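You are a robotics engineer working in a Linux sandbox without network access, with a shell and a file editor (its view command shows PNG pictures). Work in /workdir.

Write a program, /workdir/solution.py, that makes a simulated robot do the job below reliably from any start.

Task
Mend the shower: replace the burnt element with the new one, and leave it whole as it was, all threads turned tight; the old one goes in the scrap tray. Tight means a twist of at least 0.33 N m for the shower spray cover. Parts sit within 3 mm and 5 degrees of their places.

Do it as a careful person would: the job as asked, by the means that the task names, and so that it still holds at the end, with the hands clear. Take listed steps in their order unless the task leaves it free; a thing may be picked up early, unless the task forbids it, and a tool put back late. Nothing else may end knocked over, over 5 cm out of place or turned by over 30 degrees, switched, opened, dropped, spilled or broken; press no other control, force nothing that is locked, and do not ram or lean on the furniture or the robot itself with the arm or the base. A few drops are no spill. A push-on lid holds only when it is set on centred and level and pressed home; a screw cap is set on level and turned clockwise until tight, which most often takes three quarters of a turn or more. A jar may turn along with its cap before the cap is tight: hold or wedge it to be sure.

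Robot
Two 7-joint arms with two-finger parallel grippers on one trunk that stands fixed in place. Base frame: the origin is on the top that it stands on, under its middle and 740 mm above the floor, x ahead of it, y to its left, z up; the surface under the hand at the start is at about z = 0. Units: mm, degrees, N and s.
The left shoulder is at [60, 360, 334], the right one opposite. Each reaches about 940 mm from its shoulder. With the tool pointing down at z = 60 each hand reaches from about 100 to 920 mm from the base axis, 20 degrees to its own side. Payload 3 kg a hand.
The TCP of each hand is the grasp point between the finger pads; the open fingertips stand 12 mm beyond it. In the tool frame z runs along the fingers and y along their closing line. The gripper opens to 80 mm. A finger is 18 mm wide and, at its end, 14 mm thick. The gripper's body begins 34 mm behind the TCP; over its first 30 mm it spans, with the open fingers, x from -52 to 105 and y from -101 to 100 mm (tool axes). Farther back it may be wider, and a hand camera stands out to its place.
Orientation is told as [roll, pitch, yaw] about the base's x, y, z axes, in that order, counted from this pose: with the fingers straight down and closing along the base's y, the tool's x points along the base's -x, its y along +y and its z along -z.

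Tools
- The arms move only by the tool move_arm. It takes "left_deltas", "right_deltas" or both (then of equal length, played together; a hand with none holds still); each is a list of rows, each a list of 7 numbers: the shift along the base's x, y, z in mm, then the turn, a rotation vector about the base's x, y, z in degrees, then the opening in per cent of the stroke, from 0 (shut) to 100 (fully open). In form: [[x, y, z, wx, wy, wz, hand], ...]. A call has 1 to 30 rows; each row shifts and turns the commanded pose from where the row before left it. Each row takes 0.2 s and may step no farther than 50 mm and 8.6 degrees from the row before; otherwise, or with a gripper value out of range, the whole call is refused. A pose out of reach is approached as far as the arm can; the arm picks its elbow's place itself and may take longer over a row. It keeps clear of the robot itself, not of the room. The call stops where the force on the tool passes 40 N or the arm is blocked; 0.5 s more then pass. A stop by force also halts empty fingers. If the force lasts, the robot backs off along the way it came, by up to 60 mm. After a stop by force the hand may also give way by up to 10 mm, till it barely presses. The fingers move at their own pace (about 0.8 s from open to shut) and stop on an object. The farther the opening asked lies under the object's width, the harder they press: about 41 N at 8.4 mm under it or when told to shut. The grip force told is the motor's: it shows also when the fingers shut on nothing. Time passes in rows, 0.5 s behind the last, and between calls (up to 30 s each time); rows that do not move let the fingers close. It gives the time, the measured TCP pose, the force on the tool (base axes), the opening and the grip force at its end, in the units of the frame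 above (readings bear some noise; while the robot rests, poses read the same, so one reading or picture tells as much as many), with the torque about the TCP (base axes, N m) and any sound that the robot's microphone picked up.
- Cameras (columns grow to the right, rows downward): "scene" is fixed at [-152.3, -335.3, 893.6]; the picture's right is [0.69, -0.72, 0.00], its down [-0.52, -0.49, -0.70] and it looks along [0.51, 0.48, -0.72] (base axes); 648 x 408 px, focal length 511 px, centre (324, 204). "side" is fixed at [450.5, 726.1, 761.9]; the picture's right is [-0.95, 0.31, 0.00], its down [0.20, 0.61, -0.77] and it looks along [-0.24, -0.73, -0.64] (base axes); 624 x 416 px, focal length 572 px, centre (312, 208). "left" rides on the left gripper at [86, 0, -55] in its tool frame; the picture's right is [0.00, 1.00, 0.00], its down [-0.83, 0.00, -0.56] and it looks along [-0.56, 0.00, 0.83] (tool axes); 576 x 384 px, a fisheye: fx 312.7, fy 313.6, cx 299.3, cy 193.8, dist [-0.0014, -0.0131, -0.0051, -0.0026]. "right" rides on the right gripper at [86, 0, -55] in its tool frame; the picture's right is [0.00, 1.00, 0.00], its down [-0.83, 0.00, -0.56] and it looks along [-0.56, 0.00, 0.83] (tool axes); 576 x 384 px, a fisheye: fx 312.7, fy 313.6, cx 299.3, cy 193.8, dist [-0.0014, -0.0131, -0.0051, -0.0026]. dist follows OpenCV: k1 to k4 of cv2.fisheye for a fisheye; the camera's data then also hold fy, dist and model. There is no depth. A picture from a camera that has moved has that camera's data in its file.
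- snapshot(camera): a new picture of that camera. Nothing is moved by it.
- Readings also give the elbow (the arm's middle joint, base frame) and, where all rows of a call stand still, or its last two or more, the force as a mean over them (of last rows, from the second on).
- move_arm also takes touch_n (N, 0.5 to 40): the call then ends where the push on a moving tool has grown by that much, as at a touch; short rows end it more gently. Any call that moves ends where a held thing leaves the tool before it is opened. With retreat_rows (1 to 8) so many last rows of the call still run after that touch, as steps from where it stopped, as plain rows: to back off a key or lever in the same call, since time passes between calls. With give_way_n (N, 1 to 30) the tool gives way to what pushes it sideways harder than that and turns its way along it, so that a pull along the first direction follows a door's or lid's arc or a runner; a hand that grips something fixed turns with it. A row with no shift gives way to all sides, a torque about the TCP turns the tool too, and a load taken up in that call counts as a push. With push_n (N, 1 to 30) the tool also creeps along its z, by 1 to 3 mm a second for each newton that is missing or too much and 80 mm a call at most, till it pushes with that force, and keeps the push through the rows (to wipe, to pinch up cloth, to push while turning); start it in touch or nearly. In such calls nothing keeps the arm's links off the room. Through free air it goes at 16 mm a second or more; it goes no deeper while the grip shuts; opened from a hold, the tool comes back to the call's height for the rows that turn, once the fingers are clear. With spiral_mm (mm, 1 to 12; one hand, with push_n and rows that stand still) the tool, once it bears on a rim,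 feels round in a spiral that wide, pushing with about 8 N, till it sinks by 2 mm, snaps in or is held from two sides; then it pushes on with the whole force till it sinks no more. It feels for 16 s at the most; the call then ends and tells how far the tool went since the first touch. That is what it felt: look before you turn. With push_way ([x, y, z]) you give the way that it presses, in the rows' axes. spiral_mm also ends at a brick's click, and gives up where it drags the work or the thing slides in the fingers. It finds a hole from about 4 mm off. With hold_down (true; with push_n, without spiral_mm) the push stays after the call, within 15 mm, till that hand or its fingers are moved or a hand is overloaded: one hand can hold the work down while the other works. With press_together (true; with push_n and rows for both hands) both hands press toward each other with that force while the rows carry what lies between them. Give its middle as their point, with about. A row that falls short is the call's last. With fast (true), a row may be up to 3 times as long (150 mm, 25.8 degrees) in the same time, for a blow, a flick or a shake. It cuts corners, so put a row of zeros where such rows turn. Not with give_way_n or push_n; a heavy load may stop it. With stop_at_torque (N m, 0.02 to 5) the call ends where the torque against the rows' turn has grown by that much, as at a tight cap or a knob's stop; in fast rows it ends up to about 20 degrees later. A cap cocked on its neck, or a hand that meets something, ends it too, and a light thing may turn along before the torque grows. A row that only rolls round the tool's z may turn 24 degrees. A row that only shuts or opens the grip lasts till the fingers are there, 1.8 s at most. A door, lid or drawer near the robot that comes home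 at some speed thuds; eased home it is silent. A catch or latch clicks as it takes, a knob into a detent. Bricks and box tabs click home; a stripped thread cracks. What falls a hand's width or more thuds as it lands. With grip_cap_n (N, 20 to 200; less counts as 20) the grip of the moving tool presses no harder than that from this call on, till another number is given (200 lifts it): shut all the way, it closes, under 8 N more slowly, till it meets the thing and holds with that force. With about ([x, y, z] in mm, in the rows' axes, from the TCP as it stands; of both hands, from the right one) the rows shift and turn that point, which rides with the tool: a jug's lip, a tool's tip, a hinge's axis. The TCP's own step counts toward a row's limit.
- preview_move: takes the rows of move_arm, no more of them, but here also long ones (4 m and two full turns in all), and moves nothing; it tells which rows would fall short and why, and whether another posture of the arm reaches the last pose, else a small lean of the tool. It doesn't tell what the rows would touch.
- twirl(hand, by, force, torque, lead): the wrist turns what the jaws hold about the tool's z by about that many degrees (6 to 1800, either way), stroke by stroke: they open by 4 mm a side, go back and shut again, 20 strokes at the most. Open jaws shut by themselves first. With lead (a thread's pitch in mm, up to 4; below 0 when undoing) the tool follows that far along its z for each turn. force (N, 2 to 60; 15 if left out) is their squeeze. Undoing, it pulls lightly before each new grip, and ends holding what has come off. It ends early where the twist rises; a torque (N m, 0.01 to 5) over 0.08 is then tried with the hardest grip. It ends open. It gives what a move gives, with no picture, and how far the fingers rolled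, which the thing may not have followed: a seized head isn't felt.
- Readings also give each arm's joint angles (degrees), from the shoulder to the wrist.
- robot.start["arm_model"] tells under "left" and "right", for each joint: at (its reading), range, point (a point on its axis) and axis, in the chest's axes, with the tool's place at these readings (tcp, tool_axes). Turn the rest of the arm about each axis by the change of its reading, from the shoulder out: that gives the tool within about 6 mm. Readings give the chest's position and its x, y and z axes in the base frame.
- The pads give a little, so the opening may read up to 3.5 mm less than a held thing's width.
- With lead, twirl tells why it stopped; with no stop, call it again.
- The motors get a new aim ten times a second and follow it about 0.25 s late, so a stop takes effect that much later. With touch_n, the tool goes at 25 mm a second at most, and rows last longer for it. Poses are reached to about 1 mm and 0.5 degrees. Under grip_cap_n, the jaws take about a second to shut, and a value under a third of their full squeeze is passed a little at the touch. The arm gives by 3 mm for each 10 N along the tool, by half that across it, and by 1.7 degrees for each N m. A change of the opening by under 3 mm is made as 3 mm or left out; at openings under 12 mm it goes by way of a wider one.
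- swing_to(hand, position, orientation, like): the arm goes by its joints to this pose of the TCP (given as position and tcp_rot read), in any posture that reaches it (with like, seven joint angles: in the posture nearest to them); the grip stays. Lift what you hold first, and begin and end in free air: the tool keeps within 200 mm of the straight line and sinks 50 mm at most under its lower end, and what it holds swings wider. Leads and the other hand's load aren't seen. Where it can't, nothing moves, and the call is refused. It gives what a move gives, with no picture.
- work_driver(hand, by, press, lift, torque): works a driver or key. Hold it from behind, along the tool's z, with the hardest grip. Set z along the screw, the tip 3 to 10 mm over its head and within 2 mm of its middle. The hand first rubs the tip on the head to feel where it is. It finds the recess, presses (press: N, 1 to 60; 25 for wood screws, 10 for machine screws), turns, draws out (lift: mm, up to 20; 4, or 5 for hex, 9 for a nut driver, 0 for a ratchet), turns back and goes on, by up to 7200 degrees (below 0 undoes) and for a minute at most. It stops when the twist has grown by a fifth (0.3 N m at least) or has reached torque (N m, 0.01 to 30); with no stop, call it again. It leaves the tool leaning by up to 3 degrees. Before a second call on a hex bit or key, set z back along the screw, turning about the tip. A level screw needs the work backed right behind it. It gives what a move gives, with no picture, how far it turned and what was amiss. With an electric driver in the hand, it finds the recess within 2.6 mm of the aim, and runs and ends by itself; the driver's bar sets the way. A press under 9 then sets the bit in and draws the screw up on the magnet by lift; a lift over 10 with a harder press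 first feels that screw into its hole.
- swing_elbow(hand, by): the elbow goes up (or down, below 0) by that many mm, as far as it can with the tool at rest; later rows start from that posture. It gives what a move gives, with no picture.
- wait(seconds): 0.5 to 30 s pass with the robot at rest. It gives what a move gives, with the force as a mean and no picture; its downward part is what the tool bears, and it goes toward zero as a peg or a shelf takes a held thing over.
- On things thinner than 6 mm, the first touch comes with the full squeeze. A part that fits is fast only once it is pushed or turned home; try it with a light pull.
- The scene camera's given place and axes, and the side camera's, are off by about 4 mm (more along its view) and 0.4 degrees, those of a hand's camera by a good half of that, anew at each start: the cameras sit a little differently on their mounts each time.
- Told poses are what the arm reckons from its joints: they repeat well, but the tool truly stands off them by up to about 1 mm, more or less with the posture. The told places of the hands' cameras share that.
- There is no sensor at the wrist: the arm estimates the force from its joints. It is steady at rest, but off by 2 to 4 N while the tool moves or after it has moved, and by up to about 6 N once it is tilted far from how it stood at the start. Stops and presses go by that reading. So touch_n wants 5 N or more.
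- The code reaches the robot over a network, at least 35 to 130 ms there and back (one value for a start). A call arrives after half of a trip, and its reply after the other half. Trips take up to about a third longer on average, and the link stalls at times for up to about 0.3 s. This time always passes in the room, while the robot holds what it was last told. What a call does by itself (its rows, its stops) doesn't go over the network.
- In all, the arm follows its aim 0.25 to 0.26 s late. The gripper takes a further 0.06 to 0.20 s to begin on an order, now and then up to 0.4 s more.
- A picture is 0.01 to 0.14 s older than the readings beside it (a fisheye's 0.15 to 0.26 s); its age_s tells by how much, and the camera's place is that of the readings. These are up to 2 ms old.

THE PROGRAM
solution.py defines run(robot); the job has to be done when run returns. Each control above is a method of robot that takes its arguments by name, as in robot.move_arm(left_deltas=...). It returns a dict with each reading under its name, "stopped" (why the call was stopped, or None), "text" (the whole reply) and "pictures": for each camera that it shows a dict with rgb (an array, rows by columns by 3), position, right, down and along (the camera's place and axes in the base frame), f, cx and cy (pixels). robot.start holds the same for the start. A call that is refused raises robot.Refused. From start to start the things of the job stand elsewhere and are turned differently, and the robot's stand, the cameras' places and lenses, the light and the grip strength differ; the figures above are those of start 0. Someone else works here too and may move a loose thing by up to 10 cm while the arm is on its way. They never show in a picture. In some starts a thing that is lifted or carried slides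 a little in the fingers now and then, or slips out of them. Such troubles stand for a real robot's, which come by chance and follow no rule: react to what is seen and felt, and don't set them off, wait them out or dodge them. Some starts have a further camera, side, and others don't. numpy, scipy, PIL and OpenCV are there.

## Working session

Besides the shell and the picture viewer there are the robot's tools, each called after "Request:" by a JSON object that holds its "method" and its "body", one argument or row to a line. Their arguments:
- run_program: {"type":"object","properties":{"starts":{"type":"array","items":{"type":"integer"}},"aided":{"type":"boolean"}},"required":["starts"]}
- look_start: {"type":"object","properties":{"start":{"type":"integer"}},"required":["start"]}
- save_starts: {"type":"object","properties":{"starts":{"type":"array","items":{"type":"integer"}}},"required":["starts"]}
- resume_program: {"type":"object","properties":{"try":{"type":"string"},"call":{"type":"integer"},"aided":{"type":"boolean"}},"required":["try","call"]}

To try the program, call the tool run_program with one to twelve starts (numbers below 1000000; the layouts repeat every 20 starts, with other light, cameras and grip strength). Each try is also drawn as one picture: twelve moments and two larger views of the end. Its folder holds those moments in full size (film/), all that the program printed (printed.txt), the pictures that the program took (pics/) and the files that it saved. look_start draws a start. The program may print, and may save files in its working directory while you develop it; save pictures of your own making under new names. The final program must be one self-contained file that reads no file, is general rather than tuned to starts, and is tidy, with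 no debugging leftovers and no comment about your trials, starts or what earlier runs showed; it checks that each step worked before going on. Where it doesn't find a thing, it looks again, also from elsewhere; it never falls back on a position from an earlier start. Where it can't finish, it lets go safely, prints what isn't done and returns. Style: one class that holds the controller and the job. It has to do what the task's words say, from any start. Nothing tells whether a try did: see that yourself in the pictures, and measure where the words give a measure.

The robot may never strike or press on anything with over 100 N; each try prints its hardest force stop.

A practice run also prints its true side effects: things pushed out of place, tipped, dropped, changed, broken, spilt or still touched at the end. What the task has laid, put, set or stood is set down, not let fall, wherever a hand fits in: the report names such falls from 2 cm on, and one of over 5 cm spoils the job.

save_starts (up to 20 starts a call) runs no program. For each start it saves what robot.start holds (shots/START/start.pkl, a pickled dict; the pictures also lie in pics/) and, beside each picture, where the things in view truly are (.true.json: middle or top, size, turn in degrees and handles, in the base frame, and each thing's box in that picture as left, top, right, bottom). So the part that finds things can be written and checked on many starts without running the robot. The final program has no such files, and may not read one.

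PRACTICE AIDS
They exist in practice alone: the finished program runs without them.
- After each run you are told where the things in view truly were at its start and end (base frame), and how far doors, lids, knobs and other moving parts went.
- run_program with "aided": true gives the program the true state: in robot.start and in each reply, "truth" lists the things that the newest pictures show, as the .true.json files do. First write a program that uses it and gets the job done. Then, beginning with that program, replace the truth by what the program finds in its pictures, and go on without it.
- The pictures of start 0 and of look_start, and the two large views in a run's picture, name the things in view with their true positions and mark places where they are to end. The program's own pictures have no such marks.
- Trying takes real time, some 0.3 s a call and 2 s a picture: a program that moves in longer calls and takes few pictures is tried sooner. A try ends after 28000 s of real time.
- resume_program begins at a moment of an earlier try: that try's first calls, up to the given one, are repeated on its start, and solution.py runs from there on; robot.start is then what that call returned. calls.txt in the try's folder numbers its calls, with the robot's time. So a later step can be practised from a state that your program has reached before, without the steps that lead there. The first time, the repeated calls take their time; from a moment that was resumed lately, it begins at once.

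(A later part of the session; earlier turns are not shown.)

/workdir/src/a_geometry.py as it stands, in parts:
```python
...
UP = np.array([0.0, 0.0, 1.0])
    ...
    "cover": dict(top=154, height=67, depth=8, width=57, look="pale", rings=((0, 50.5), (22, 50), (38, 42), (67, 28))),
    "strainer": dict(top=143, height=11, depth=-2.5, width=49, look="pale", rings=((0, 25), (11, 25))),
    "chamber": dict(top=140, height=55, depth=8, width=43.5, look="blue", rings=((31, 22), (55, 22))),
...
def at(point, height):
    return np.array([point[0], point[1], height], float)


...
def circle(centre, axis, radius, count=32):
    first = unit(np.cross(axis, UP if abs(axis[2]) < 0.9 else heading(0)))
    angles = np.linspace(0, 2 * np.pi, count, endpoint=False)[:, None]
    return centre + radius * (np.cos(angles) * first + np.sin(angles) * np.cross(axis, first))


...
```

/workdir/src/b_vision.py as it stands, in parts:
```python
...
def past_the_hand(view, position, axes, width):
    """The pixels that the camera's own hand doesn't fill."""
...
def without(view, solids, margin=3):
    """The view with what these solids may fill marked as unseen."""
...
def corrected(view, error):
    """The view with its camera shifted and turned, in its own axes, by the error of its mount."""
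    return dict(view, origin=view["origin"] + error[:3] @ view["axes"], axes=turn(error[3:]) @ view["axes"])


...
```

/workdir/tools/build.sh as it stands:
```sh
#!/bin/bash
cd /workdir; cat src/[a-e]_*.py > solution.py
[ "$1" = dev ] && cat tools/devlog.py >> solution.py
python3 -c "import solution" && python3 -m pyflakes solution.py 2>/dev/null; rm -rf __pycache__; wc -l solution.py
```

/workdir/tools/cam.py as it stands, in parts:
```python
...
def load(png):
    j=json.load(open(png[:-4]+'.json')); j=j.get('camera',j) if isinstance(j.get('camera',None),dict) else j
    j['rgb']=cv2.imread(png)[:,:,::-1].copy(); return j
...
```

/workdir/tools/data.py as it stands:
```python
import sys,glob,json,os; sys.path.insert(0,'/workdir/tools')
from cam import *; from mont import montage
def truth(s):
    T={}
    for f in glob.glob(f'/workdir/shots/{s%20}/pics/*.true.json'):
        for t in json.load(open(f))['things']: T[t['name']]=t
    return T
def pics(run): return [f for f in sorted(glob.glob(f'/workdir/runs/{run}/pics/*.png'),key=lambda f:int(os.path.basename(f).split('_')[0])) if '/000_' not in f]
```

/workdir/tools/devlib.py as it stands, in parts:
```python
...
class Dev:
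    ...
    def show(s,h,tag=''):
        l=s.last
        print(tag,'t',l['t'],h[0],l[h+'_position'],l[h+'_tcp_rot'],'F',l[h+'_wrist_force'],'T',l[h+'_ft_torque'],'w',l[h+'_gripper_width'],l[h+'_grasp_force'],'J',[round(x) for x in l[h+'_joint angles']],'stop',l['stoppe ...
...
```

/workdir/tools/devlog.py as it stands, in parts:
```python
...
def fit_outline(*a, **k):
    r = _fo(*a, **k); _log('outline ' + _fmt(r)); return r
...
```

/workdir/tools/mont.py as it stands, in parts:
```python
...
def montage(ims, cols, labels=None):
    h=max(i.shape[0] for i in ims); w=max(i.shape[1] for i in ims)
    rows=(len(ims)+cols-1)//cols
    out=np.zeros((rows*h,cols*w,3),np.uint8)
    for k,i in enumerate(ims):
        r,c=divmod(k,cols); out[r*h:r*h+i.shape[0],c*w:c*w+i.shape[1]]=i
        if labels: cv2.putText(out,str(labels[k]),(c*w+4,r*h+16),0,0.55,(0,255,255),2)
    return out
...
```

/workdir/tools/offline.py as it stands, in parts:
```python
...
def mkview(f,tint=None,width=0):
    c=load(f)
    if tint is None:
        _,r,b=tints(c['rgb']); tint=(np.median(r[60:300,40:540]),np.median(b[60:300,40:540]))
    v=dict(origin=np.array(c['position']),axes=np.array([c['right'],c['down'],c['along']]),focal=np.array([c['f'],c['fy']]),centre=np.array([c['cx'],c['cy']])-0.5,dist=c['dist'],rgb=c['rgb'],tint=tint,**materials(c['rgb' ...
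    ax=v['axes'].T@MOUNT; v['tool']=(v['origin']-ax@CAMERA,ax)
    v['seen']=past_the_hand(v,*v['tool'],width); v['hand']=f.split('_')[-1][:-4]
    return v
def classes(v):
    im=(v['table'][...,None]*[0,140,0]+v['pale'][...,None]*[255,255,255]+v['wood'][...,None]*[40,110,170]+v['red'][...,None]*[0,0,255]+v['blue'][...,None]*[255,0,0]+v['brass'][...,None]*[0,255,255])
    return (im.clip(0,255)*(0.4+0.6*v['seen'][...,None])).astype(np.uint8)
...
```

Request:
{"method": "run_program", "body": {
  "starts": [1],
  "aided": true
}}

```text
start 1: the program ran to its end; ended at 661 s after 432 calls; force stops 0; side effects: none; picture: runs/024_start1/film.png
truly, at the start (base frame, mm): new element middle [304.0, -244.0, 12.0], turned -52.0 degrees; shower spray cover middle [275.0, 0.0, 121.0], turned -90.0 degrees; scrap top [260.0, 185.0, 4.0], turned -90.0 degrees; electric shower leaflet middle [604.0, 23.0, 133.0], turned -91.0 degrees; scrap tray middle [260.0, 185.0, 15.0], turned -90.0 degrees
truly, at the end (base frame, mm): red shower seal middle [275.0, 0.0, 113.0], turned -91.0 degrees; shower strainer middle [501.0, -319.0, 6.0], turned -144.0 degrees; new element middle [275.0, 0.0, 110.0], turned 92.0 degrees; blue heating chamber middle [275.0, 0.0, 113.0], turned -91.0 degrees; shower spray cover middle [421.0, 120.0, 34.0], turned -93.0 degrees; burnt element middle [268.0, 209.0, 16.0], turned -74.0 degrees; scrap top [261.0, 185.0, 4.0], turned -90.0 degrees; scrap tray middle [261.0, 185.0, 15.0], turned -90.0 degrees; electric shower leaflet middle [604.0, 23.0, 133.0], turned -91.0 degrees
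FAILED RuntimeError: the strainer was not found call 432
```

View /workdir/runs/024_start1/film.png

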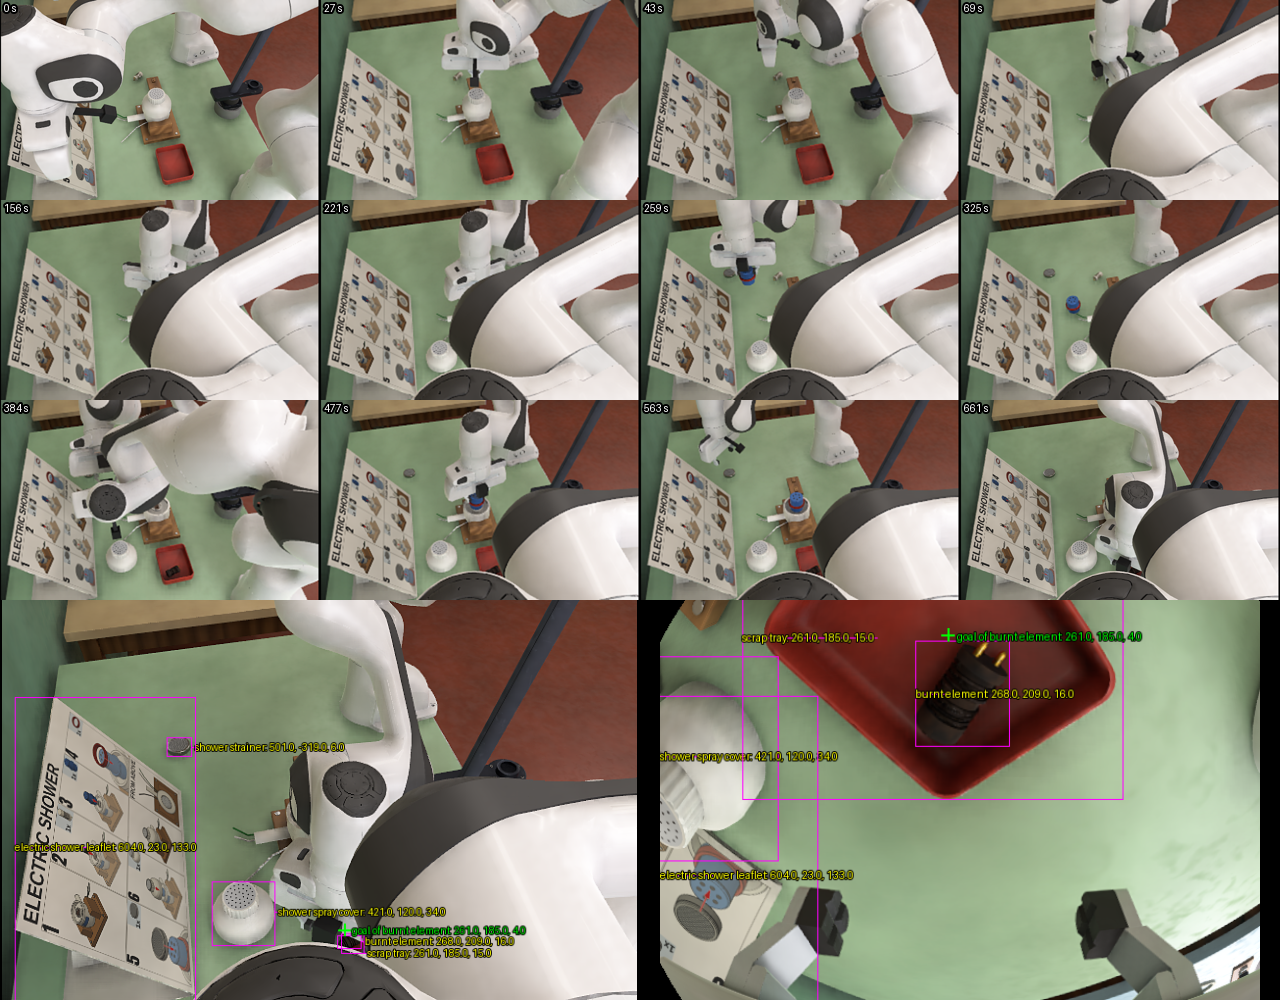

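```bash
cd /workdir; wc runs/024_start1/log.txt; grep -v "^ *#[0-9]* move_" runs/024_start1/log.txt | grep -v in_reach | cut -c1-210 | head -250
```

```text
  941  7681 77546 runs/024_start1/log.txt
mend()
  prepare()
    survey()
      #6 snap left
         T new element [304,-244,12] y-52 t90; spray cover [275,0,121] y-90 t0; scrap tray [260,185,15] y-90 t0
      #8 snap right
         T new element [304,-244,12] y-52 t90; spray cover [275,0,121] y-90 t0; scrap tray [260,185,15] y-90 t0
      find_shower((<view>, <view>)) -> [276.0 0.00]
      note_surroundings()
        find_leaflet((<view>, <view>)) -> {centre:[610.0 48.0],yaw:-2,half:[100.0 230.0],top:270,rounding:0.00,slope:2.00,wall:inf}
        find_cradle((<view>, <view>), [276.0 0.00]) -> {plate:{centre:[276.0 0.00],yaw:1.50,half:[64.0 86.0],top:15,rounding:0.00,slope:None,wall:inf},cheeks:{centre:[276.0 0.00],yaw:1.50,half:[42.0 72.0],top:6
        note_tray((<view>, <view>))
          find_board((<view>, <view>), red, (50, 60), 28) -> ([259.9 183.9], 0)
        note_tray -> True
        find_board((<view>, <view>), wood, (25, 50), 14, ({centre:[276.0 0.00],yaw:1.50,half:[64.0 86.0],top:15,rounding:0.00,slope:None,wall:inf})) -> ([244.1 -177.9], 0)
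    stand_by(right)
    calibrate(left)
      spray_holes(<view>, [276.0 0.00 154.0]) -> [274.0 1.17 153.1]
      look_at(left, [276.0 0.00 154.0], 135, slant=30, yaw=-214.06)
        go_to_first(left, <220>)
        go_to_first -> 0
        #15 snap left
           T new element [304,-244,12] y-52 t90; spray cover [275,0,121] y-90 t0; scrap tray [260,185,15] y-90 t0
      look_at -> <view>
      spray_holes(<view>, [276.0 0.00 154.0]) -> [273.4 -1.75 153.0]
      look_at(left, [276.0 0.00 154.0], 135, slant=30, yaw=-104.06)
        go_to_first(left, <224>)
        go_to_first -> 0
        #19 snap left
           T new element [304,-244,12] y-52 t90; spray cover [275,0,121] y-90 t0; scrap tray [260,185,15] y-90 t0
      look_at -> <view>
      spray_holes(<view>, [276.0 0.00 154.0]) -> [275.7 -1.81 152.9]
      look_at(left, [276.0 0.00 154.0], 135, slant=30, yaw=5.94)
        go_to_first(left, <220>)
        go_to_first -> 0
        #23 snap left
           T new element [304,-244,12] y-52 t90; spray cover [275,0,121] y-90 t0; scrap tray [260,185,15] y-90 t0
      look_at -> <view>
      spray_holes(<view>, [276.0 0.00 154.0]) -> [275.8 0.17 152.9]
      fit_mount(((<view>, [274.0 1.17 153.1]), (<view>, [273.4 -1.75 153.0]), (<view>, [275.7 -1.81 152.9]), (<view>, [275.8 0.17 152.9])), 154.00) -> ([-1.02 -0.29 -1.41 0.11 0.08 0.12], [274.6 -0.75], 0.51)
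    note_surroundings()
      find_leaflet((<view>, <view>)) -> {centre:[610.0 48.0],yaw:-2,half:[100.0 230.0],top:270,rounding:0.00,slope:2.00,wall:inf}
      find_cradle((<view>, <view>), [274.6 -0.75]) -> {plate:{centre:[274.6 -0.75],yaw:1.50,half:[64.0 86.0],top:15,rounding:0.00,slope:None,wall:inf},cheeks:{centre:[274.6 -0.75],yaw:1.50,half:[42.0 72.0],top:
      note_tray((<view>, <view>))
        find_board((<view>, <view>), red, (50, 60), 28) -> ([259.9 183.9], 0)
      note_tray -> True
      find_board((<view>, <view>), wood, (25, 50), 14, ({centre:[274.6 -0.75],yaw:1.50,half:[64.0 86.0],top:15,rounding:0.00,slope:None,wall:inf})) -> ([244.1 -177.9], 0)
    loose_things((<view>, <view>), pale, 13, 14) -> ([295.4 -252.8 14.0], [118.5 621.1 14.0])
    locate_element(left, ([295.4 -252.8 14.0], [118.5 621.1 14.0]))
      look_at(left, [295.4 -252.8 11.5], 200)
        go_to_first(left, <121>)
        go_to_first -> 0
        #28 snap left
           T new element [304,-244,12] y-52 t90; spray cover [275,0,121] y-90 t0
      look_at -> <view>
      find_lying((<view>), pale, [295.4 -252.8 14.0], reach=100)
        outline ([301.0 -247.3 9.2 37.5 -0.00], 0.40)
        outline ([301.0 -247.5 11.4 37.7 0.01], 0.37)
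        outline ([302.0 -249.2 11.3 32.9 -0.00], 0.41)
      find_lying -> ([302.0 -249.2 11.3], [0.84 0.54 -0.00])
      look_at(left, [302.0 -249.2 11.3], 170, slant=25)
        go_to_first(left, <222>)
        go_to_first -> 0
        #33 snap left
           T new element [304,-244,12] y-52 t90; spray cover [275,0,121] y-90 t0
      look_at -> <view>
      find_lying((<view>, <view>), pale, [302.0 -249.2 11.3])
        outline ([301.0 -247.3 10.1 37.7 0.00], 0.33)
        outline ([301.0 -247.3 10.1 37.7 0.01], 0.33)
        outline ([301.0 -247.3 10.1 37.6 -0.00], 0.33)
      find_lying -> ([301.0 -247.3 10.1], [0.79 0.61 -0.00])
    locate_element -> ([301.0 -247.3 10.1], [0.79 0.61 -0.00])
    stand_by(left)
    calibrate(right)
      spray_holes(<view>, [274.6 -0.75 154.0]) -> [274.8 -4.5 155.9]
      look_at(right, [274.6 -0.75 154.0], 135, slant=30, yaw=214.14)
        go_to_first(right, <220>)
        go_to_first -> 0
        #40 snap right
           T new element [304,-244,12] y-52 t90; spray cover [275,0,121] y-90 t0; scrap tray [260,185,15] y-90 t0
      look_at -> <view>
      spray_holes(<view>, [274.6 -0.75 154.0]) -> [274.3 3.0 154.5]
      look_at(right, [274.6 -0.75 154.0], 135, slant=30, yaw=104.14)
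        go_to_first(right, <224>)
        go_to_first -> 0
        #44 snap right
           T new element [304,-244,12] y-52 t90; spray cover [275,0,121] y-90 t0; scrap tray [260,185,15] y-90 t0
      look_at -> <view>
      spray_holes(<view>, [274.6 -0.75 154.0]) -> [278.6 0.04 154.6]
      look_at(right, [274.6 -0.75 154.0], 135, slant=30, yaw=-5.86)
        go_to_first(right, <220>)
        go_to_first -> 0
        #49 snap right
           T new element [304,-244,12] y-52 t90; spray cover [275,0,121] y-90 t0; scrap tray [260,185,15] y-90 t0
      look_at -> <view>
      spray_holes(<view>, [274.6 -0.75 154.0]) -> [275.5 -4.1 154.6]
      fit_mount(((<view>, [274.8 -4.5 155.9]), (<view>, [274.3 3.0 154.5]), (<view>, [278.6 0.04 154.6]), (<view>, [275.5 -4.1 154.6])), 154.00) -> ([3.8 -0.04 0.66 -0.03 0.08 -0.01], [274.9 -0.55], 0.48)
    note_surroundings()
      find_leaflet((<view>, <view>)) -> {centre:[610.0 48.0],yaw:0,half:[100.0 230.0],top:270,rounding:0.00,slope:2.00,wall:inf}
      find_cradle((<view>, <view>), [274.9 -0.55]) -> {plate:{centre:[274.9 -0.55],yaw:0.00,half:[64.0 86.0],top:15,rounding:0.00,slope:None,wall:inf},cheeks:{centre:[274.9 -0.55],yaw:0.00,half:[42.0 72.0],top:
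      note_tray((<view>, <view>))
        find_board((<view>, <view>), red, (50, 60), 28) -> ([259.9 183.9], 0)
      note_tray -> True
      find_board((<view>, <view>), wood, (25, 50), 14, ({centre:[274.9 -0.55],yaw:0.00,half:[64.0 86.0],top:15,rounding:0.00,slope:None,wall:inf})) -> ([244.1 -175.9], 0)
  take_off(cover, 143)
    unscrew_cover()
      grip_on_shower(cover)
        over_shower(176, None)
        approach(right, [274.9 -0.55 146.0])
        approach -> True
        grip(right, 57)
        grip -> True
      twirl(by=-1500, force=40, lead=-2)
        #57 twirl r n0 by=-1500 force=40 lead=-2 t156 [274.3,-0.1,149.9] [0.3,-0.5,-114.5] F[-0.07,-0.08,-0.22] w71.5 g0.2 J[40,-2,19,152,1,30,-186] {'fingers rolled': -861.0,'strokes': 7}
      twirl(by=-1500, force=40, lead=-2)
        #58 twirl r n0 by=-1500 force=40 lead=-2 t187 [273.8,-0.6,156.6] [0.5,0.3,-114.4] F[-0.3,-0.3,-0.3] w56.4 g40.0 J[38,-3,21,153,2,30,-187] {'stopped': 'it has come off its thread and is still held','fing
      grip(right, 57)
      grip -> True
    lift_off(cover, 143)
    park(cover)
      go_to_first(right, <31>)
      go_to_first -> 0
      touch_down(right, 59)
        approach(right, [420.0 120.0 63.0])
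        approach -> True
        press(right, 49, 5)
        press -> (6.72, False)
      touch_down -> 58.20
      note_part(cover, [420.3 120.7])
  take_off(strainer, 140)
    grip_on_shower(strainer)
      over_shower(175.50, None)
      approach(right, [274.9 -0.55 145.5])
      approach -> True
      grip(right, 49)
      grip -> True
    lift_off(strainer, 140)
    park(strainer)
      go_to_first(right, <34>)
      go_to_first -> 0
      touch_down(right, 13.50)
        approach(right, [500.0 -320.0 17.5])
        approach -> True
        press(right, 3.50, 5)
        press -> (5.55, False)
      touch_down -> 13.30
      note_part(strainer, [500.5 -318.3])
  take_off(chamber, 133)
    grip_on_shower(chamber)
      over_shower(162, None)
      approach(right, [274.9 -0.55 132.0])
      approach -> True
      grip(right, 43.50)
      grip -> True
    lift_off(chamber, 133)
    park(chamber)
      go_to_first(right, <25>)
      go_to_first -> 0
      touch_down(right, 47)
        approach(right, [420.0 -100.0 51.0])
        approach -> True
        press(right, 37, 5)
        press -> (7.28, False)
      touch_down -> 46.10
      note_part(chamber, [420.7 -99.4])
  scrap_old_element()
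    grip_on_shower(element)
      over_shower(155, None)
      approach(right, [274.9 -0.55 125.0])
      approach -> True
      grip(right, 22)
      grip -> True
    lift_off(element, 97)
    lay_down([259.9 183.9 0.00], 4)
      go_to_first(right, <72>)
      go_to_first -> 0
    lay_down -> 41.88
    #139 snap right
       T new element [304,-244,12] y-52 t90; spray cover [421,120,34] y-93 t0; burnt element [264,185,73] y-2 t25; scrap tray [260,185,15] y-90 t0
    touch_down(right, 41.88)
      approach(right, [270.1 186.6 45.9])
      approach -> True
      press(right, 31.88, 5)
      press -> (6.12, False)
    touch_down -> 42.20
    look_at(right, [259.9 183.9 0.00], 200)
      go_to_first(right, <180>)
      go_to_first -> 0
      #153 snap right
         T red seal [421,-99,28] y-114 t0; new element [304,-244,12] y-52 t90; blue heating chamber [421,-99,28] y-114 t0; spray cover [421,120,34] y-93 t0; burnt element [268,209,16] y-74 t90; scrap tray [261,
    look_at -> <view>
  socket_yaw()
    look_at(right, [274.9 -0.55 92.0], 130, slant=20, yaw=104.12)
      go_to_first(right, <226>)
      go_to_first -> 0
      #158 snap right
         T red seal [421,-99,28] y-114 t0; new element [304,-244,12] y-52 t90; blue heating chamber [421,-99,28] y-114 t0; spray cover [421,120,34] y-93 t0; burnt element [268,209,16] y-74 t90; scrap tray [261,
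    look_at -> <view>
    find_pair(<view>, <(384, 576)>, [274.9 -0.55 92.0], R(-180;0,0), 4) -> ([0.00 0.00], 90.00, 1.02)
  socket_yaw -> 90.00
  plug_in_element(90.00)
    fetch_element()
      stand_by(right)
      locate_element(left)
        look_at(left, [301.0 -247.3 11.5], 200)
          go_to_first(left, <122>)
          go_to_first -> 0
          #165 snap left
             T red seal [421,-99,28] y-114 t0; strainer [501,-319,6] y-144 t0; new element [304,-244,12] y-52 t90; blue heating chamber [421,-99,28] y-114 t0; spray cover [421,120,34] y-93 t0; burnt element [26
        look_at -> <view>
        find_lying((<view>), pale, [301.0 -247.3 10.1], reach=100)
          outline ([300.7 -247.2 8.6 38.0 0.00], 0.42)
          outline ([300.7 -247.2 8.6 38.0 -0.00], 0.43)
          outline ([300.7 -247.2 8.7 38.0 0.00], 0.42)
        find_lying -> ([300.7 -247.2 8.6], [0.79 0.62 0.00])
        look_at(left, [300.7 -247.2 8.6], 170, slant=25)
          go_to_first(left, <220>)
          go_to_first -> 0
          #170 snap left
             T red seal [421,-99,28] y-114 t0; strainer [501,-319,6] y-144 t0; new element [304,-244,12] y-52 t90; blue heating chamber [421,-99,28] y-114 t0; spray cover [421,120,34] y-93 t0; burnt element [26
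        look_at -> <view>
        find_lying((<view>, <view>), pale, [300.7 -247.2 8.6])
          outline ([300.7 -247.4 10.5 38.0 0.00], 0.33)
          outline ([300.8 -247.4 10.5 38.5 0.00], 0.33)
          outline ([300.8 -247.3 10.5 38.1 -0.00], 0.33)
        find_lying -> ([300.8 -247.3 10.5], [0.79 0.62 -0.00])
      locate_element -> ([300.8 -247.3 10.5], [0.79 0.62 -0.00])
      choose_grip(left, [300.8 -247.3 10.5], [0.79 0.62 -0.00], True)
      choose_grip -> (([309.0 -240.9 15.0], R(-142;-0,0)), 42, 22)
      grip_element(left, [300.8 -247.3 10.5], [0.79 0.62 -0.00], (([309.0 -240.9 15.0], R(-142;-0,0)), 42, 22))
        #178 snap left
           T red seal [421,-99,28] y-114 t0; strainer [501,-319,6] y-144 t0; new element [304,-244,12] y-52 t90; blue heating chamber [421,-99,28] y-114 t0; spray cover [421,120,34] y-93 t0; burnt element [268,
        find_lying((<view>), pale, [300.8 -247.3 10.5], reach=8)
          outline ([299.3 -249.0 8.9 38.1 1.39], 0.29)
          outline ([295.1 -257.2 11.6 44.4 0.34], 0.15)
          outline ([296.5 -252.2 15.7 34.4 29.4], 0.32)
        approach(left, [309.0 -240.9 15.0])
        approach -> True
        #181 snap left
           T red seal [421,-99,28] y-114 t0; new element [304,-244,12] y-52 t90; blue heating chamber [421,-99,28] y-114 t0; spray cover [421,120,34] y-93 t0; burnt element [268,209,16] y-74 t90; scrap tray [26
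        grip(left, 22)
        grip -> True
      grip_element -> ([-10.5 -0.00 4.5], [1.00 -0.00 -0.00])
    fetch_element -> ([-10.5 -0.00 4.5], [1.00 -0.00 -0.00])
    pass_element(([-10.5 -0.00 4.5], [1.00 -0.00 -0.00]))
      go_to_first(left, <27>)
      go_to_first -> 0
      #194 snap left
         T red seal [421,-99,28] y-114 t0; strainer [501,-319,6] y-144 t0; new element [420,3,218] y-74 t45; blue heating chamber [421,-99,28] y-114 t0; spray cover [421,120,34] y-93 t0; burnt element [268,209,
      approach(right, [420.0 -8.8 228.8])
```

```bash
cd /workdir; grep -v "^ *#[0-9]* move_" runs/024_start1/log.txt | grep -v -e in_reach -e go_to_first -e "^ *T " -e "look_at ->" | cut -c1-190 | sed -n '185,300p'; grep "#5[78] " runs/024_start1/log.txt
```

```text
      #194 snap left
      approach(right, [420.0 -8.8 228.8])
      approach -> True
      grip(right, 22)
      grip -> True
    measure_pins()
      #202 snap left
      find_pair(<view>, <(384, 576)>, [420.7 17.6 202.4], R(0;45,-0), 10) -> ([0.40 -0.28], 78.46, 0.53)
      #205 snap left
      find_pair(<view>, <(384, 576)>, [420.3 17.4 202.0], R(90;45,0), 10) -> ([1.14 0.20], 75.16, 0.53)
      #208 snap left
      find_pair(<view>, <(384, 576)>, [420.8 16.7 202.8], R(180;45,-0), 10) -> ([0.80 1.08], 78.46, 0.53)
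    measure_pins -> ([0.56 0.40 0.00], 77.36)
    stand_by(left)
    over_shower(144, 167.36, [0.56 0.40 0.00])
    #215 snap right
    lower_in(element, 34)
      approach(right, [274.5 -0.03 137.0])
      approach -> True
      press(right, 117, 6)
      press -> (7.28, False)
      press(right, 117, 34)
      press -> (5.18, True)
    lower_in -> True
    feel_top(element)
      touch_down(right, 145)
        approach(right, [274.9 -0.55 149.0])
        approach -> True
        press(right, 135, 5)
        press -> (8.72, False)
      touch_down -> 145.10
    feel_top -> 0.10
  put_back(chamber, 133, push=36)
    pick_part(chamber)
      locate_part(chamber)
        look_at(right, [420.7 -99.4 55.0], 150, slant=20, yaw=80.82)
          #248 snap right
        find_standing(<view>, {top:140,height:55,depth:8,width:43.50,look:blue,rings:((31, 22), (55, 22))}, [420.7 -99.4])
          outline ([420.7 -99.2], 0.72)
        find_standing -> [420.7 -99.2]
        note_part(chamber, [420.7 -99.2])
      locate_part -> [420.7 -99.2]
      approach(right, [420.7 -99.2 47.0])
      approach -> True
      #256 snap right
      find_standing(<view>, {top:140,height:55,depth:8,width:43.50,look:blue,rings:((31, 22), (55, 22))}, [420.7 -99.2 47.0])
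        outline ([420.4 -98.6], 0.68)
      find_standing -> [420.4 -98.6]
      grip(right, 43.50)
      grip -> True
      approach(right, [420.7 -99.2 47.0])
      approach -> True
      grip(right, 43.50)
      grip -> True
    pick_part -> 0.00
    over_shower(188, 104.12)
    lower_in(chamber, 36)
      approach(right, [274.9 -0.55 144.0])
      approach -> True
      press(right, 124, 6)
      press -> (7.94, False)
      press(right, 124, 36)
      press -> (20.02, True)
    lower_in -> True
    feel_top(chamber)
      touch_down(right, 152)
        approach(right, [274.9 -0.55 156.0])
        approach -> True
        press(right, 142, 5)
        press -> (5.32, False)
      touch_down -> 152.20
    feel_top -> 0.20
  put_back(strainer, 140)
    pick_part(strainer)
      locate_part(strainer)
        look_at(right, [500.5 -318.3 11.0], 150, slant=20, yaw=50.17)
          #309 snap right
        find_standing(<view>, {top:143,height:11,depth:-2.50,width:49,look:pale,rings:((0, 25), (11, 25))}, [500.5 -318.3])
          outline ([502.2 -317.1], 0.43)
        look_at(right, [500.5 -318.3 0.00], 300)
          #314 snap right
        loose_things((<view>), pale, 25, 7.70) -> ([500.9 -318.1 7.7])
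        look_at(right, [500.9 -318.1 11.0], 150, slant=20, yaw=50.17)
          #319 snap right
        find_standing(<view>, {top:143,height:11,depth:-2.50,width:49,look:pale,rings:((0, 25), (11, 25))}, [500.9 -318.1 7.7])
          outline ([502.0 -316.9], 0.43)
        look_at(right, [234.9 -170.5 0.00], 400)
          #324 snap right
        loose_things((<view>), pale, 25, 7.70) -> ([500.5 -318.9 7.7])
        look_at(right, [500.5 -318.9 11.0], 150, slant=20, yaw=50.17)
          #329 snap right
        find_standing(<view>, {top:143,height:11,depth:-2.50,width:49,look:pale,rings:((0, 25), (11, 25))}, [500.5 -318.9 7.7])
          outline ([501.7 -317.1], 0.42)
        look_at(right, [234.9 169.5 0.00], 400)
          #334 snap right
        loose_things((<view>), pale, 25, 7.70) -> ([277.6 215.1 7.7], [500.7 -318.7 7.7], [170.6 497.1 7.7])
        look_at(right, [277.6 215.1 11.0], 150, slant=20, yaw=50.17)
          #339 snap right
        find_standing(<view>, {top:143,height:11,depth:-2.50,width:49,look:pale,rings:((0, 25), (11, 25))}, [277.6 215.1 7.7])
          outline ([271.8 223.9], 0.16)
        look_at(right, [500.7 -318.7 11.0], 150, slant=20, yaw=50.17)
          #345 snap right
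        find_standing(<view>, {top:143,height:11,depth:-2.50,width:49,look:pale,rings:((0, 25), (11, 25))}, [500.7 -318.7 7.7])
          outline ([502.2 -317.1], 0.45)
        find_standing -> [502.2 -317.1]
        note_part(strainer, [502.2 -317.1])
      locate_part -> [502.2 -317.1]
      approach(right, [502.2 -317.1 13.5])
      approach -> True
      #353 snap right
      find_standing(<view>, {top:143,height:11,depth:-2.50,width:49,look:pale,rings:((0, 25), (11, 25))}, [502.2 -317.1 13.5])
        outline ([503.9 -325.3], 0.17)
      locate_part(strainer)
        look_at(right, [502.2 -317.1 11.0], 150, slant=20, yaw=50.17)
          #360 snap right
        find_standing(<view>, {top:143,height:11,depth:-2.50,width:49,look:pale,rings:((0, 25), (11, 25))}, [502.2 -317.1])
        #57 twirl r n0 by=-1500 force=40 lead=-2 t156 [274.3,-0.1,149.9] [0.3,-0.5,-114.5] F[-0.07,-0.08,-0.22] w71.5 g0.2 J[40,-2,19,152,1,30,-186] {'fingers rolled': -861.0,'strokes': 7}
        #58 twirl r n0 by=-1500 force=40 lead=-2 t187 [273.8,-0.6,156.6] [0.5,0.3,-114.4] F[-0.3,-0.3,-0.3] w56.4 g40.0 J[38,-3,21,153,2,30,-187] {'stopped': 'it has come off its thread and is still held','fingers rolled': -360.0,'strokes': 3}
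```

```bash
cd /workdir; cat tools/mont.py; cat tools/offline.py; ls runs/024_start1/pics/*.png | xargs -n1 basename | tr '\n' ' '
```

```text
import sys, cv2, numpy as np
def montage(ims, cols, labels=None):
    h=max(i.shape[0] for i in ims); w=max(i.shape[1] for i in ims)
    rows=(len(ims)+cols-1)//cols
    out=np.zeros((rows*h,cols*w,3),np.uint8)
    for k,i in enumerate(ims):
        r,c=divmod(k,cols); out[r*h:r*h+i.shape[0],c*w:c*w+i.shape[1]]=i
        if labels: cv2.putText(out,str(labels[k]),(c*w+4,r*h+16),0,0.55,(0,255,255),2)
    return out
if __name__=='__main__':
    out,cols,sc=sys.argv[1],int(sys.argv[2]),float(sys.argv[3])
    fs=sys.argv[4:]
    ims=[cv2.resize(cv2.imread(f),None,fx=sc,fy=sc,interpolation=cv2.INTER_CUBIC if sc>1 else cv2.INTER_AREA) for f in fs]
    cv2.imwrite(out,montage(ims,cols,[f[-26:] for f in fs]))
import sys; sys.path.insert(0,'/workdir/tools')
from data import *
import data
exec(open('/workdir/src/a_geometry.py').read()); exec(open('/workdir/src/b_vision.py').read())
np.set_printoptions(precision=2,suppress=True,linewidth=200)
MOUNT=np.array([[0,1,0],[-0.8284,0,-0.5602],[-0.5602,0,0.8284]])
def mkview(f,tint=None,width=0):
    c=load(f)
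    if tint is None:
        _,r,b=tints(c['rgb']); tint=(np.median(r[60:300,40:540]),np.median(b[60:300,40:540]))
    v=dict(origin=np.array(c['position']),axes=np.array([c['right'],c['down'],c['along']]),focal=np.array([c['f'],c['fy']]),centre=np.array([c['cx'],c['cy']])-0.5,dist=c['dist'],rgb=c['rgb'],tint=tint,**materials(c['rgb'],tint))
    ax=v['axes'].T@MOUNT; v['tool']=(v['origin']-ax@CAMERA,ax)
    v['seen']=past_the_hand(v,*v['tool'],width); v['hand']=f.split('_')[-1][:-4]
    return v
def classes(v):
    im=(v['table'][...,None]*[0,140,0]+v['pale'][...,None]*[255,255,255]+v['wood'][...,None]*[40,110,170]+v['red'][...,None]*[0,0,255]+v['blue'][...,None]*[255,0,0]+v['brass'][...,None]*[0,255,255])
    return (im.clip(0,255)*(0.4+0.6*v['seen'][...,None])).astype(np.uint8)
exec(open('/workdir/src/c_finders.py').read())
ROBOT=[column((0,0),48,900),column((45,360),105,600),column((45,-360),105,600)]
000_left.png 000_right.png 000_scene.png 000_side.png 007_left.png 009_right.png 018_left.png 023_left.png 028_left.png 034_left.png 039_left.png 049_right.png 054_right.png 060_right.png 162_right.png 177_right.png 182_right.png 190_left.png 195_left.png 204_left.png 207_left.png 221_left.png 229_left.png 233_left.png 236_left.png 243_right.png 278_right.png 287_right.png 342_right.png 347_right.png 352_right.png 358_right.png 363_right.png 368_right.png 373_right.png 379_right.png 388_right.png 395_right.png 400_right.png 405_right.png 410_right.png 416_right.png 421_right.png 426_right.png 432_right.png 437_right.png 442_right.png 449_right.png 454_right.png 459_right.png 464_right.png 470_right.png 
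```

```bash
cd /workdir; cat > tools/replay.py <<'E'
"""exec this: load the program's own views of a dev run."""
import pickle, glob, os, json
exec(open('/workdir/tools/offline.py').read())
from mont import montage
def rundir(run, start): return sorted(glob.glob(f'/workdir/runs/*{run}_start{start}'))[-1]
def snaps(d):
    st = pickle.load(open(d + '/states.pkl', 'rb'))
    fs = [f for f in sorted(glob.glob(d + '/pics/*.png'), key=lambda f: int(os.path.basename(f).split('_')[0])) if not os.path.basename(f).startswith('000_')]
    assert len(fs) == len(st), (len(fs), len(st))
    for (n, s), f in zip(sorted(st.items()), fs): s['file'] = f; s['n'] = n
    return st
def view_of(s):
    v = mkview(s['file'], s['tint'] or None, s['width'])
    tool = v['tool']; v = corrected(v, np.array(s['mount'])); v['seen'] = past_the_hand(v, *tool, s['width'])
    v['solids'] = {a: {b: np.array(c) if isinstance(c, list) else c for b, c in x.items()} for a, x in s['solids'].items()}
    v['truth'] = {t['name']: t for t in s['truth'] or []}; v['state'] = s
    return v
def unhid(v, but=None):
    return without(v, [s for n, s in v['solids'].items() if n not in (but, 'plate', 'rest', 'tray', 'element')])
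def bgr(v): return np.ascontiguousarray(v['rgb'][..., ::-1]).astype(np.uint8)
E
cat > tools/show.py <<'E'
# show.py run start cols scale n1 n2 ... [c]
exec(open('/workdir/tools/replay.py').read())
run, start, cols, sc = sys.argv[1], sys.argv[2], int(sys.argv[3]), float(sys.argv[4])
st = snaps(rundir(run, start)); cl = 'c' in sys.argv[5:]
ims, labs = [], []
for n in [int(a) for a in sys.argv[5:] if a != 'c']:
    v = view_of(st[n])
    for im in [bgr(v)] + ([classes(unhid(v))] if cl else []):
        ims.append(cv2.resize(im, None, fx=sc, fy=sc, interpolation=cv2.INTER_AREA if sc < 1 else cv2.INTER_CUBIC)); labs.append(f'{n} {st[n]["stack"][1:3]}')
cv2.imwrite('/workdir/v/show.png', montage(ims, cols, labs))
E
python3 tools/show.py 024 1 2 1 309 353 178 c
```

```text
(no output)
```

View /workdir/v/show.png

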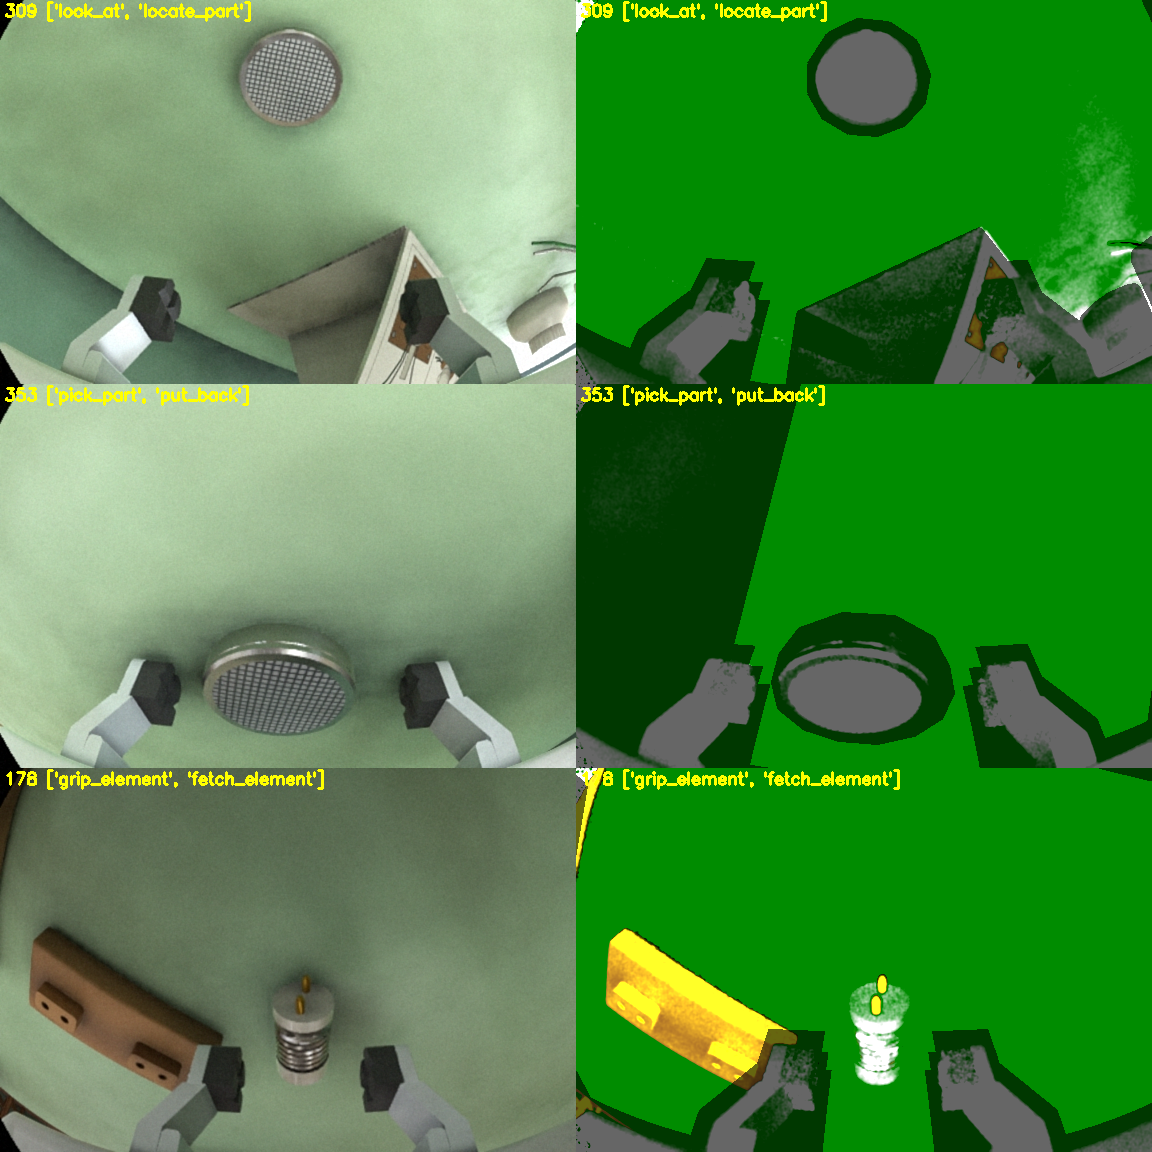

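```bash
cd /workdir; cat > /tmp/t.py <<'E'
exec(open('/workdir/tools/replay.py').read())
st=snaps(rundir('024',1))
for n in (309,319,353):
    v=view_of(st[n]); u=unhid(v,'strainer')
    for r in (22,23,24,25):
        rings=np.concatenate([circle(h*UP,UP,r) for h in (10.5,11)])
        print(n,r,fit_outline([u],'pale',lambda p:rings+at(p,0),(501,-319),(3,3)), v['truth']['shower strainer']['centre'])
E
python3 /tmp/t.py
```

```text
309 22 (array([ 498.48, -320.66]), np.float64(0.4428363160748958)) [501.0, -319.0, 6.0]
309 23 (array([ 500.  , -319.79]), np.float64(0.6920494201577885)) [501.0, -319.0, 6.0]
309 24 (array([ 500.36, -319.49]), np.float64(0.8034534666450452)) [501.0, -319.0, 6.0]
309 25 (array([ 499.93, -318.03]), np.float64(0.46194204757395047)) [501.0, -319.0, 6.0]
319 22 (array([ 498.24, -320.18]), np.float64(0.445461835778986)) [501.0, -319.0, 6.0]
319 23 (array([ 499.88, -319.63]), np.float64(0.7057634358387659)) [501.0, -319.0, 6.0]
319 24 (array([ 500.26, -319.33]), np.float64(0.8048280284533764)) [501.0, -319.0, 6.0]
319 25 (array([ 500.  , -317.84]), np.float64(0.4625253243106728)) [501.0, -319.0, 6.0]
353 22 (array([ 501.31, -320.03]), np.float64(0.6347073798425492)) [501.0, -319.0, 6.0]
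353 23 (array([ 498.23, -317.  ]), np.float64(0.6876835057492845)) [501.0, -319.0, 6.0]
353 24 (array([ 498.95, -317.49]), np.float64(0.6261738298663014)) [501.0, -319.0, 6.0]
353 25 (array([ 499.07, -314.98]), np.float64(0.440807244034757)) [501.0, -319.0, 6.0]
```

```bash
cd /workdir; sed -i 's/rings=((0, 25), (11, 25))/rings=((10, 23.5), (11, 23.5))/' src/a_geometry.py; tools/build.sh dev
```

```text
1342 solution.py
```

Request:
{"method": "run_program", "body": {
  "starts": [0,1,2,3,4,5,6,7,8,9],
  "aided": true
}}

```text
start 0: the program ran to its end; ended at 422 s after 350 calls; force stops 0; side effects: none; picture: runs/025_start0/film.png
truly, at the start (base frame, mm): new element middle [339.0, -185.0, 12.0], turned 160.0 degrees; shower spray cover middle [275.0, 0.0, 121.0], turned -90.0 degrees; scrap top [260.0, 185.0, 4.0], turned -90.0 degrees; electric shower leaflet middle [489.0, -133.0, 133.0], turned -104.0 degrees
truly, at the end (base frame, mm): red shower seal middle [543.0, -523.0, 28.0], turned -168.0 degrees; shower strainer middle [380.0, -500.0, 6.0], turned -173.0 degrees; new element middle [161.0, -178.0, 11.0], turned 145.0 degrees; blue heating chamber middle [543.0, -523.0, 28.0], turned -168.0 degrees; shower spray cover middle [402.0, 179.0, 34.0], turned -89.0 degrees; burnt element middle [270.0, 161.0, 16.0], turned -161.0 degrees; scrap top [260.0, 185.0, 4.0], turned -90.0 degrees; electric shower leaflet middle [489.0, -133.0, 133.0], turned -104.0 degrees; scrap tray middle [260.0, 185.0, 15.0], turned -90.0 degrees
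FAILED RuntimeError: the new element was not found call 350

start 1: the program ran to its end; ended at 781 s after 429 calls; force stops 2, the hardest at 40 N; side effects: none; picture: runs/025_start1/film.png
truly, at the start (base frame, mm): new element middle [304.0, -244.0, 12.0], turned -52.0 degrees; shower spray cover middle [275.0, 0.0, 121.0], turned -90.0 degrees; scrap top [260.0, 185.0, 4.0], turned -90.0 degrees; electric shower leaflet middle [604.0, 23.0, 133.0], turned -91.0 degrees; scrap tray middle [260.0, 185.0, 15.0], turned -90.0 degrees
truly, at the end (base frame, mm): red shower seal middle [275.0, 0.0, 113.0], turned -90.0 degrees; shower strainer middle [275.0, 1.0, 138.0], turned -133.0 degrees; new element middle [275.0, 0.0, 110.0], turned 94.0 degrees; blue heating chamber middle [275.0, 0.0, 113.0], turned -90.0 degrees; shower spray cover middle [275.0, 0.0, 121.0], turned -89.0 degrees; burnt element middle [261.0, 228.0, 15.0], turned 97.0 degrees; scrap top [261.0, 185.0, 4.0], turned -90.0 degrees

start 2: the program ran to its end; ended at 388 s after 192 calls; force stops 0; side effects: none; picture: runs/025_start2/film.png
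truly, at the start (base frame, mm): new element middle [202.0, -95.0, 12.0], turned 136.0 degrees; shower spray cover middle [275.0, 0.0, 121.0], turned -90.0 degrees; scrap top [260.0, 185.0, 4.0], turned -90.0 degrees; electric shower leaflet middle [553.0, -60.0, 133.0], turned -107.0 degrees
truly, at the end (base frame, mm): shower strainer middle [399.0, -439.0, 6.0], turned -163.0 degrees; new element middle [202.0, -95.0, 12.0], turned 136.0 degrees; shower spray cover middle [400.0, 161.0, 34.0], turned 78.0 degrees; burnt element middle [251.0, 209.0, 16.0], turned 15.0 degrees; scrap top [260.0, 185.0, 4.0], turned -90.0 degrees; scrap tray middle [260.0, 185.0, 15.0], turned -90.0 degrees; electric shower leaflet middle [553.0, -60.0, 133.0], turned -107.0 degrees
FAILED RuntimeError: the new element could not be picked up call 192

start 3: the program ran to its end; ended at 76 s after 63 calls; force stops 0; side effects: none; picture: runs/025_start3/film.png
truly, at the start (base frame, mm): new element middle [175.0, -62.0, 12.0], turned 70.0 degrees; shower spray cover middle [275.0, 100.0, 121.0], turned -90.0 degrees; scrap top [260.0, 285.0, 4.0], turned -90.0 degrees; electric shower leaflet middle [527.0, 131.0, 133.0], turned -99.0 degrees; scrap tray middle [260.0, 285.0, 15.0], turned -90.0 degrees
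truly, at the end (base frame, mm): new element middle [175.0, -62.0, 12.0], turned 70.0 degrees; shower spray cover middle [275.0, 100.0, 121.0], turned -90.0 degrees; scrap top [260.0, 285.0, 4.0], turned -90.0 degrees; electric shower leaflet middle [527.0, 131.0, 133.0], turned -99.0 degrees
FAILED RuntimeError: the new element was not found call 63

start 4: the program ran to its end; ended at 231 s after 64 calls; force stops 0; side effects: none; picture: runs/025_start4/film.png
truly, at the start (base frame, mm): new element middle [297.0, -151.0, 12.0], turned -77.0 degrees; shower spray cover middle [225.0, -50.0, 121.0], turned -90.0 degrees; scrap top [210.0, 135.0, 4.0], turned -90.0 degrees; electric shower leaflet middle [491.0, -13.0, 133.0], turned -74.0 degrees
truly, at the end (base frame, mm): new element middle [297.0, -151.0, 12.0], turned -77.0 degrees; shower spray cover middle [225.0, -50.0, 127.0], turned 109.0 degrees; scrap top [210.0, 135.0, 4.0], turned -90.0 degrees; scrap tray middle [210.0, 135.0, 15.0], turned -90.0 degrees; electric shower leaflet middle [491.0, -13.0, 133.0], turned -74.0 degrees
FAILED RuntimeError: the cover does not come off call 64

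start 5: the program ran to its end; ended at 101 s after 97 calls; force stops 0; side effects: none; picture: runs/025_start5/film.png
truly, at the start (base frame, mm): new element middle [279.0, 14.0, 11.0], turned 90.0 degrees; shower spray cover middle [275.0, -100.0, 121.0], turned -90.0 degrees; scrap top [260.0, 85.0, 4.0], turned -90.0 degrees; electric shower leaflet middle [577.0, -41.0, 133.0], turned -70.0 degrees
truly, at the end (base frame, mm): new element middle [279.0, 14.0, 11.0], turned 90.0 degrees; shower spray cover middle [275.0, -100.0, 121.0], turned -90.0 degrees; scrap top [260.0, 85.0, 4.0], turned -90.0 degrees; electric shower leaflet middle [577.0, -41.0, 133.0], turned -70.0 degrees; scrap tray middle [260.0, 85.0, 15.0], turned -90.0 degrees
FAILED RuntimeError: the new element was not found call 97

start 6: the program ran to its end; ended at 288 s after 126 calls; force stops 1, the hardest at 40 N; side effects: pe chamber is still touched; picture: runs/025_start6/film.png
truly, at the start (base frame, mm): new element middle [227.0, -141.0, 19.0], turned -117.0 degrees; shower spray cover middle [275.0, 100.0, 121.0], turned -90.0 degrees; scrap top [260.0, 285.0, 4.0], turned -90.0 degrees; electric shower leaflet middle [631.0, 231.0, 133.0], turned -97.0 degrees
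truly, at the end (base frame, mm): red shower seal middle [272.0, 100.0, 142.0], turned -89.0 degrees; shower strainer middle [400.0, -280.0, 6.0], turned -137.0 degrees; new element middle [227.0, -141.0, 19.0], turned -117.0 degrees; blue heating chamber middle [273.0, 100.0, 142.0], turned -89.0 degrees; shower spray cover middle [441.0, -102.0, 34.0], turned -117.0 degrees; burnt element middle [253.0, 100.0, 104.0], turned -102.0 degrees; scrap top [260.0, 285.0, 4.0], turned -90.0 degrees; scrap tray middle [260.0, 285.0, 15.0], turned -90.0 degrees; electric shower leaflet middle [631.0, 231.0, 133.0], turned -97.0 degrees
FAILED RuntimeError: the right hand was stopped on its way call 126

start 7: the program ran to its end; ended at 94 s after 89 calls; force stops 0; side effects: none; picture: runs/025_start7/film.png
truly, at the start (base frame, mm): new element middle [242.0, 114.0, 11.0], turned 90.0 degrees; shower spray cover middle [275.0, 0.0, 121.0], turned -90.0 degrees; scrap top [260.0, 185.0, 4.0], turned -90.0 degrees; electric shower leaflet middle [566.0, -8.0, 133.0], turned -89.0 degrees
truly, at the end (base frame, mm): new element middle [242.0, 114.0, 11.0], turned 90.0 degrees; shower spray cover middle [275.0, 0.0, 121.0], turned -90.0 degrees; scrap top [260.0, 185.0, 4.0], turned -90.0 degrees; electric shower leaflet middle [566.0, -8.0, 133.0], turned -89.0 degrees
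FAILED RuntimeError: the new element was not found call 89

start 8: the program ran to its end; ended at 705 s after 419 calls; force stops 1, the hardest at 40 N; side effects: none; picture: runs/025_start8/film.png
truly, at the start (base frame, mm): new element middle [170.0, -152.0, 12.0], turned -88.0 degrees; shower spray cover middle [275.0, 0.0, 121.0], turned -90.0 degrees; scrap top [260.0, 185.0, 4.0], turned -90.0 degrees; electric shower leaflet middle [652.0, -29.0, 133.0], turned -94.0 degrees; scrap tray middle [260.0, 185.0, 15.0], turned -90.0 degrees
truly, at the end (base frame, mm): red shower seal middle [275.0, 0.0, 113.0], turned -91.0 degrees; new element middle [275.0, 0.0, 110.0], turned -91.0 degrees; blue heating chamber middle [275.0, 0.0, 113.0], turned -91.0 degrees; shower spray cover middle [275.0, 0.0, 121.0], turned -88.0 degrees; burnt element middle [257.0, 227.0, 16.0], turned 99.0 degrees; scrap top [261.0, 185.0, 4.0], turned -90.0 degrees

start 9: the program ran to its end; ended at 119 s after 94 calls; force stops 0; side effects: none; picture: runs/025_start9/film.png
truly, at the start (base frame, mm): new element middle [166.0, -98.0, 12.0], turned 158.0 degrees; shower spray cover middle [275.0, 0.0, 121.0], turned -90.0 degrees; scrap top [260.0, 185.0, 4.0], turned -90.0 degrees; electric shower leaflet middle [595.0, 53.0, 133.0], turned -72.0 degrees; scrap tray middle [260.0, 185.0, 15.0], turned -90.0 degrees
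truly, at the end (base frame, mm): new element middle [166.0, -98.0, 12.0], turned 158.0 degrees; shower spray cover middle [275.0, 0.0, 121.0], turned -90.0 degrees; scrap top [260.0, 185.0, 4.0], turned -90.0 degrees; scrap tray middle [260.0, 185.0, 15.0], turned -90.0 degrees; electric shower leaflet middle [595.0, 53.0, 133.0], turned -72.0 degrees
FAILED RuntimeError: the new element was not found call 94
```

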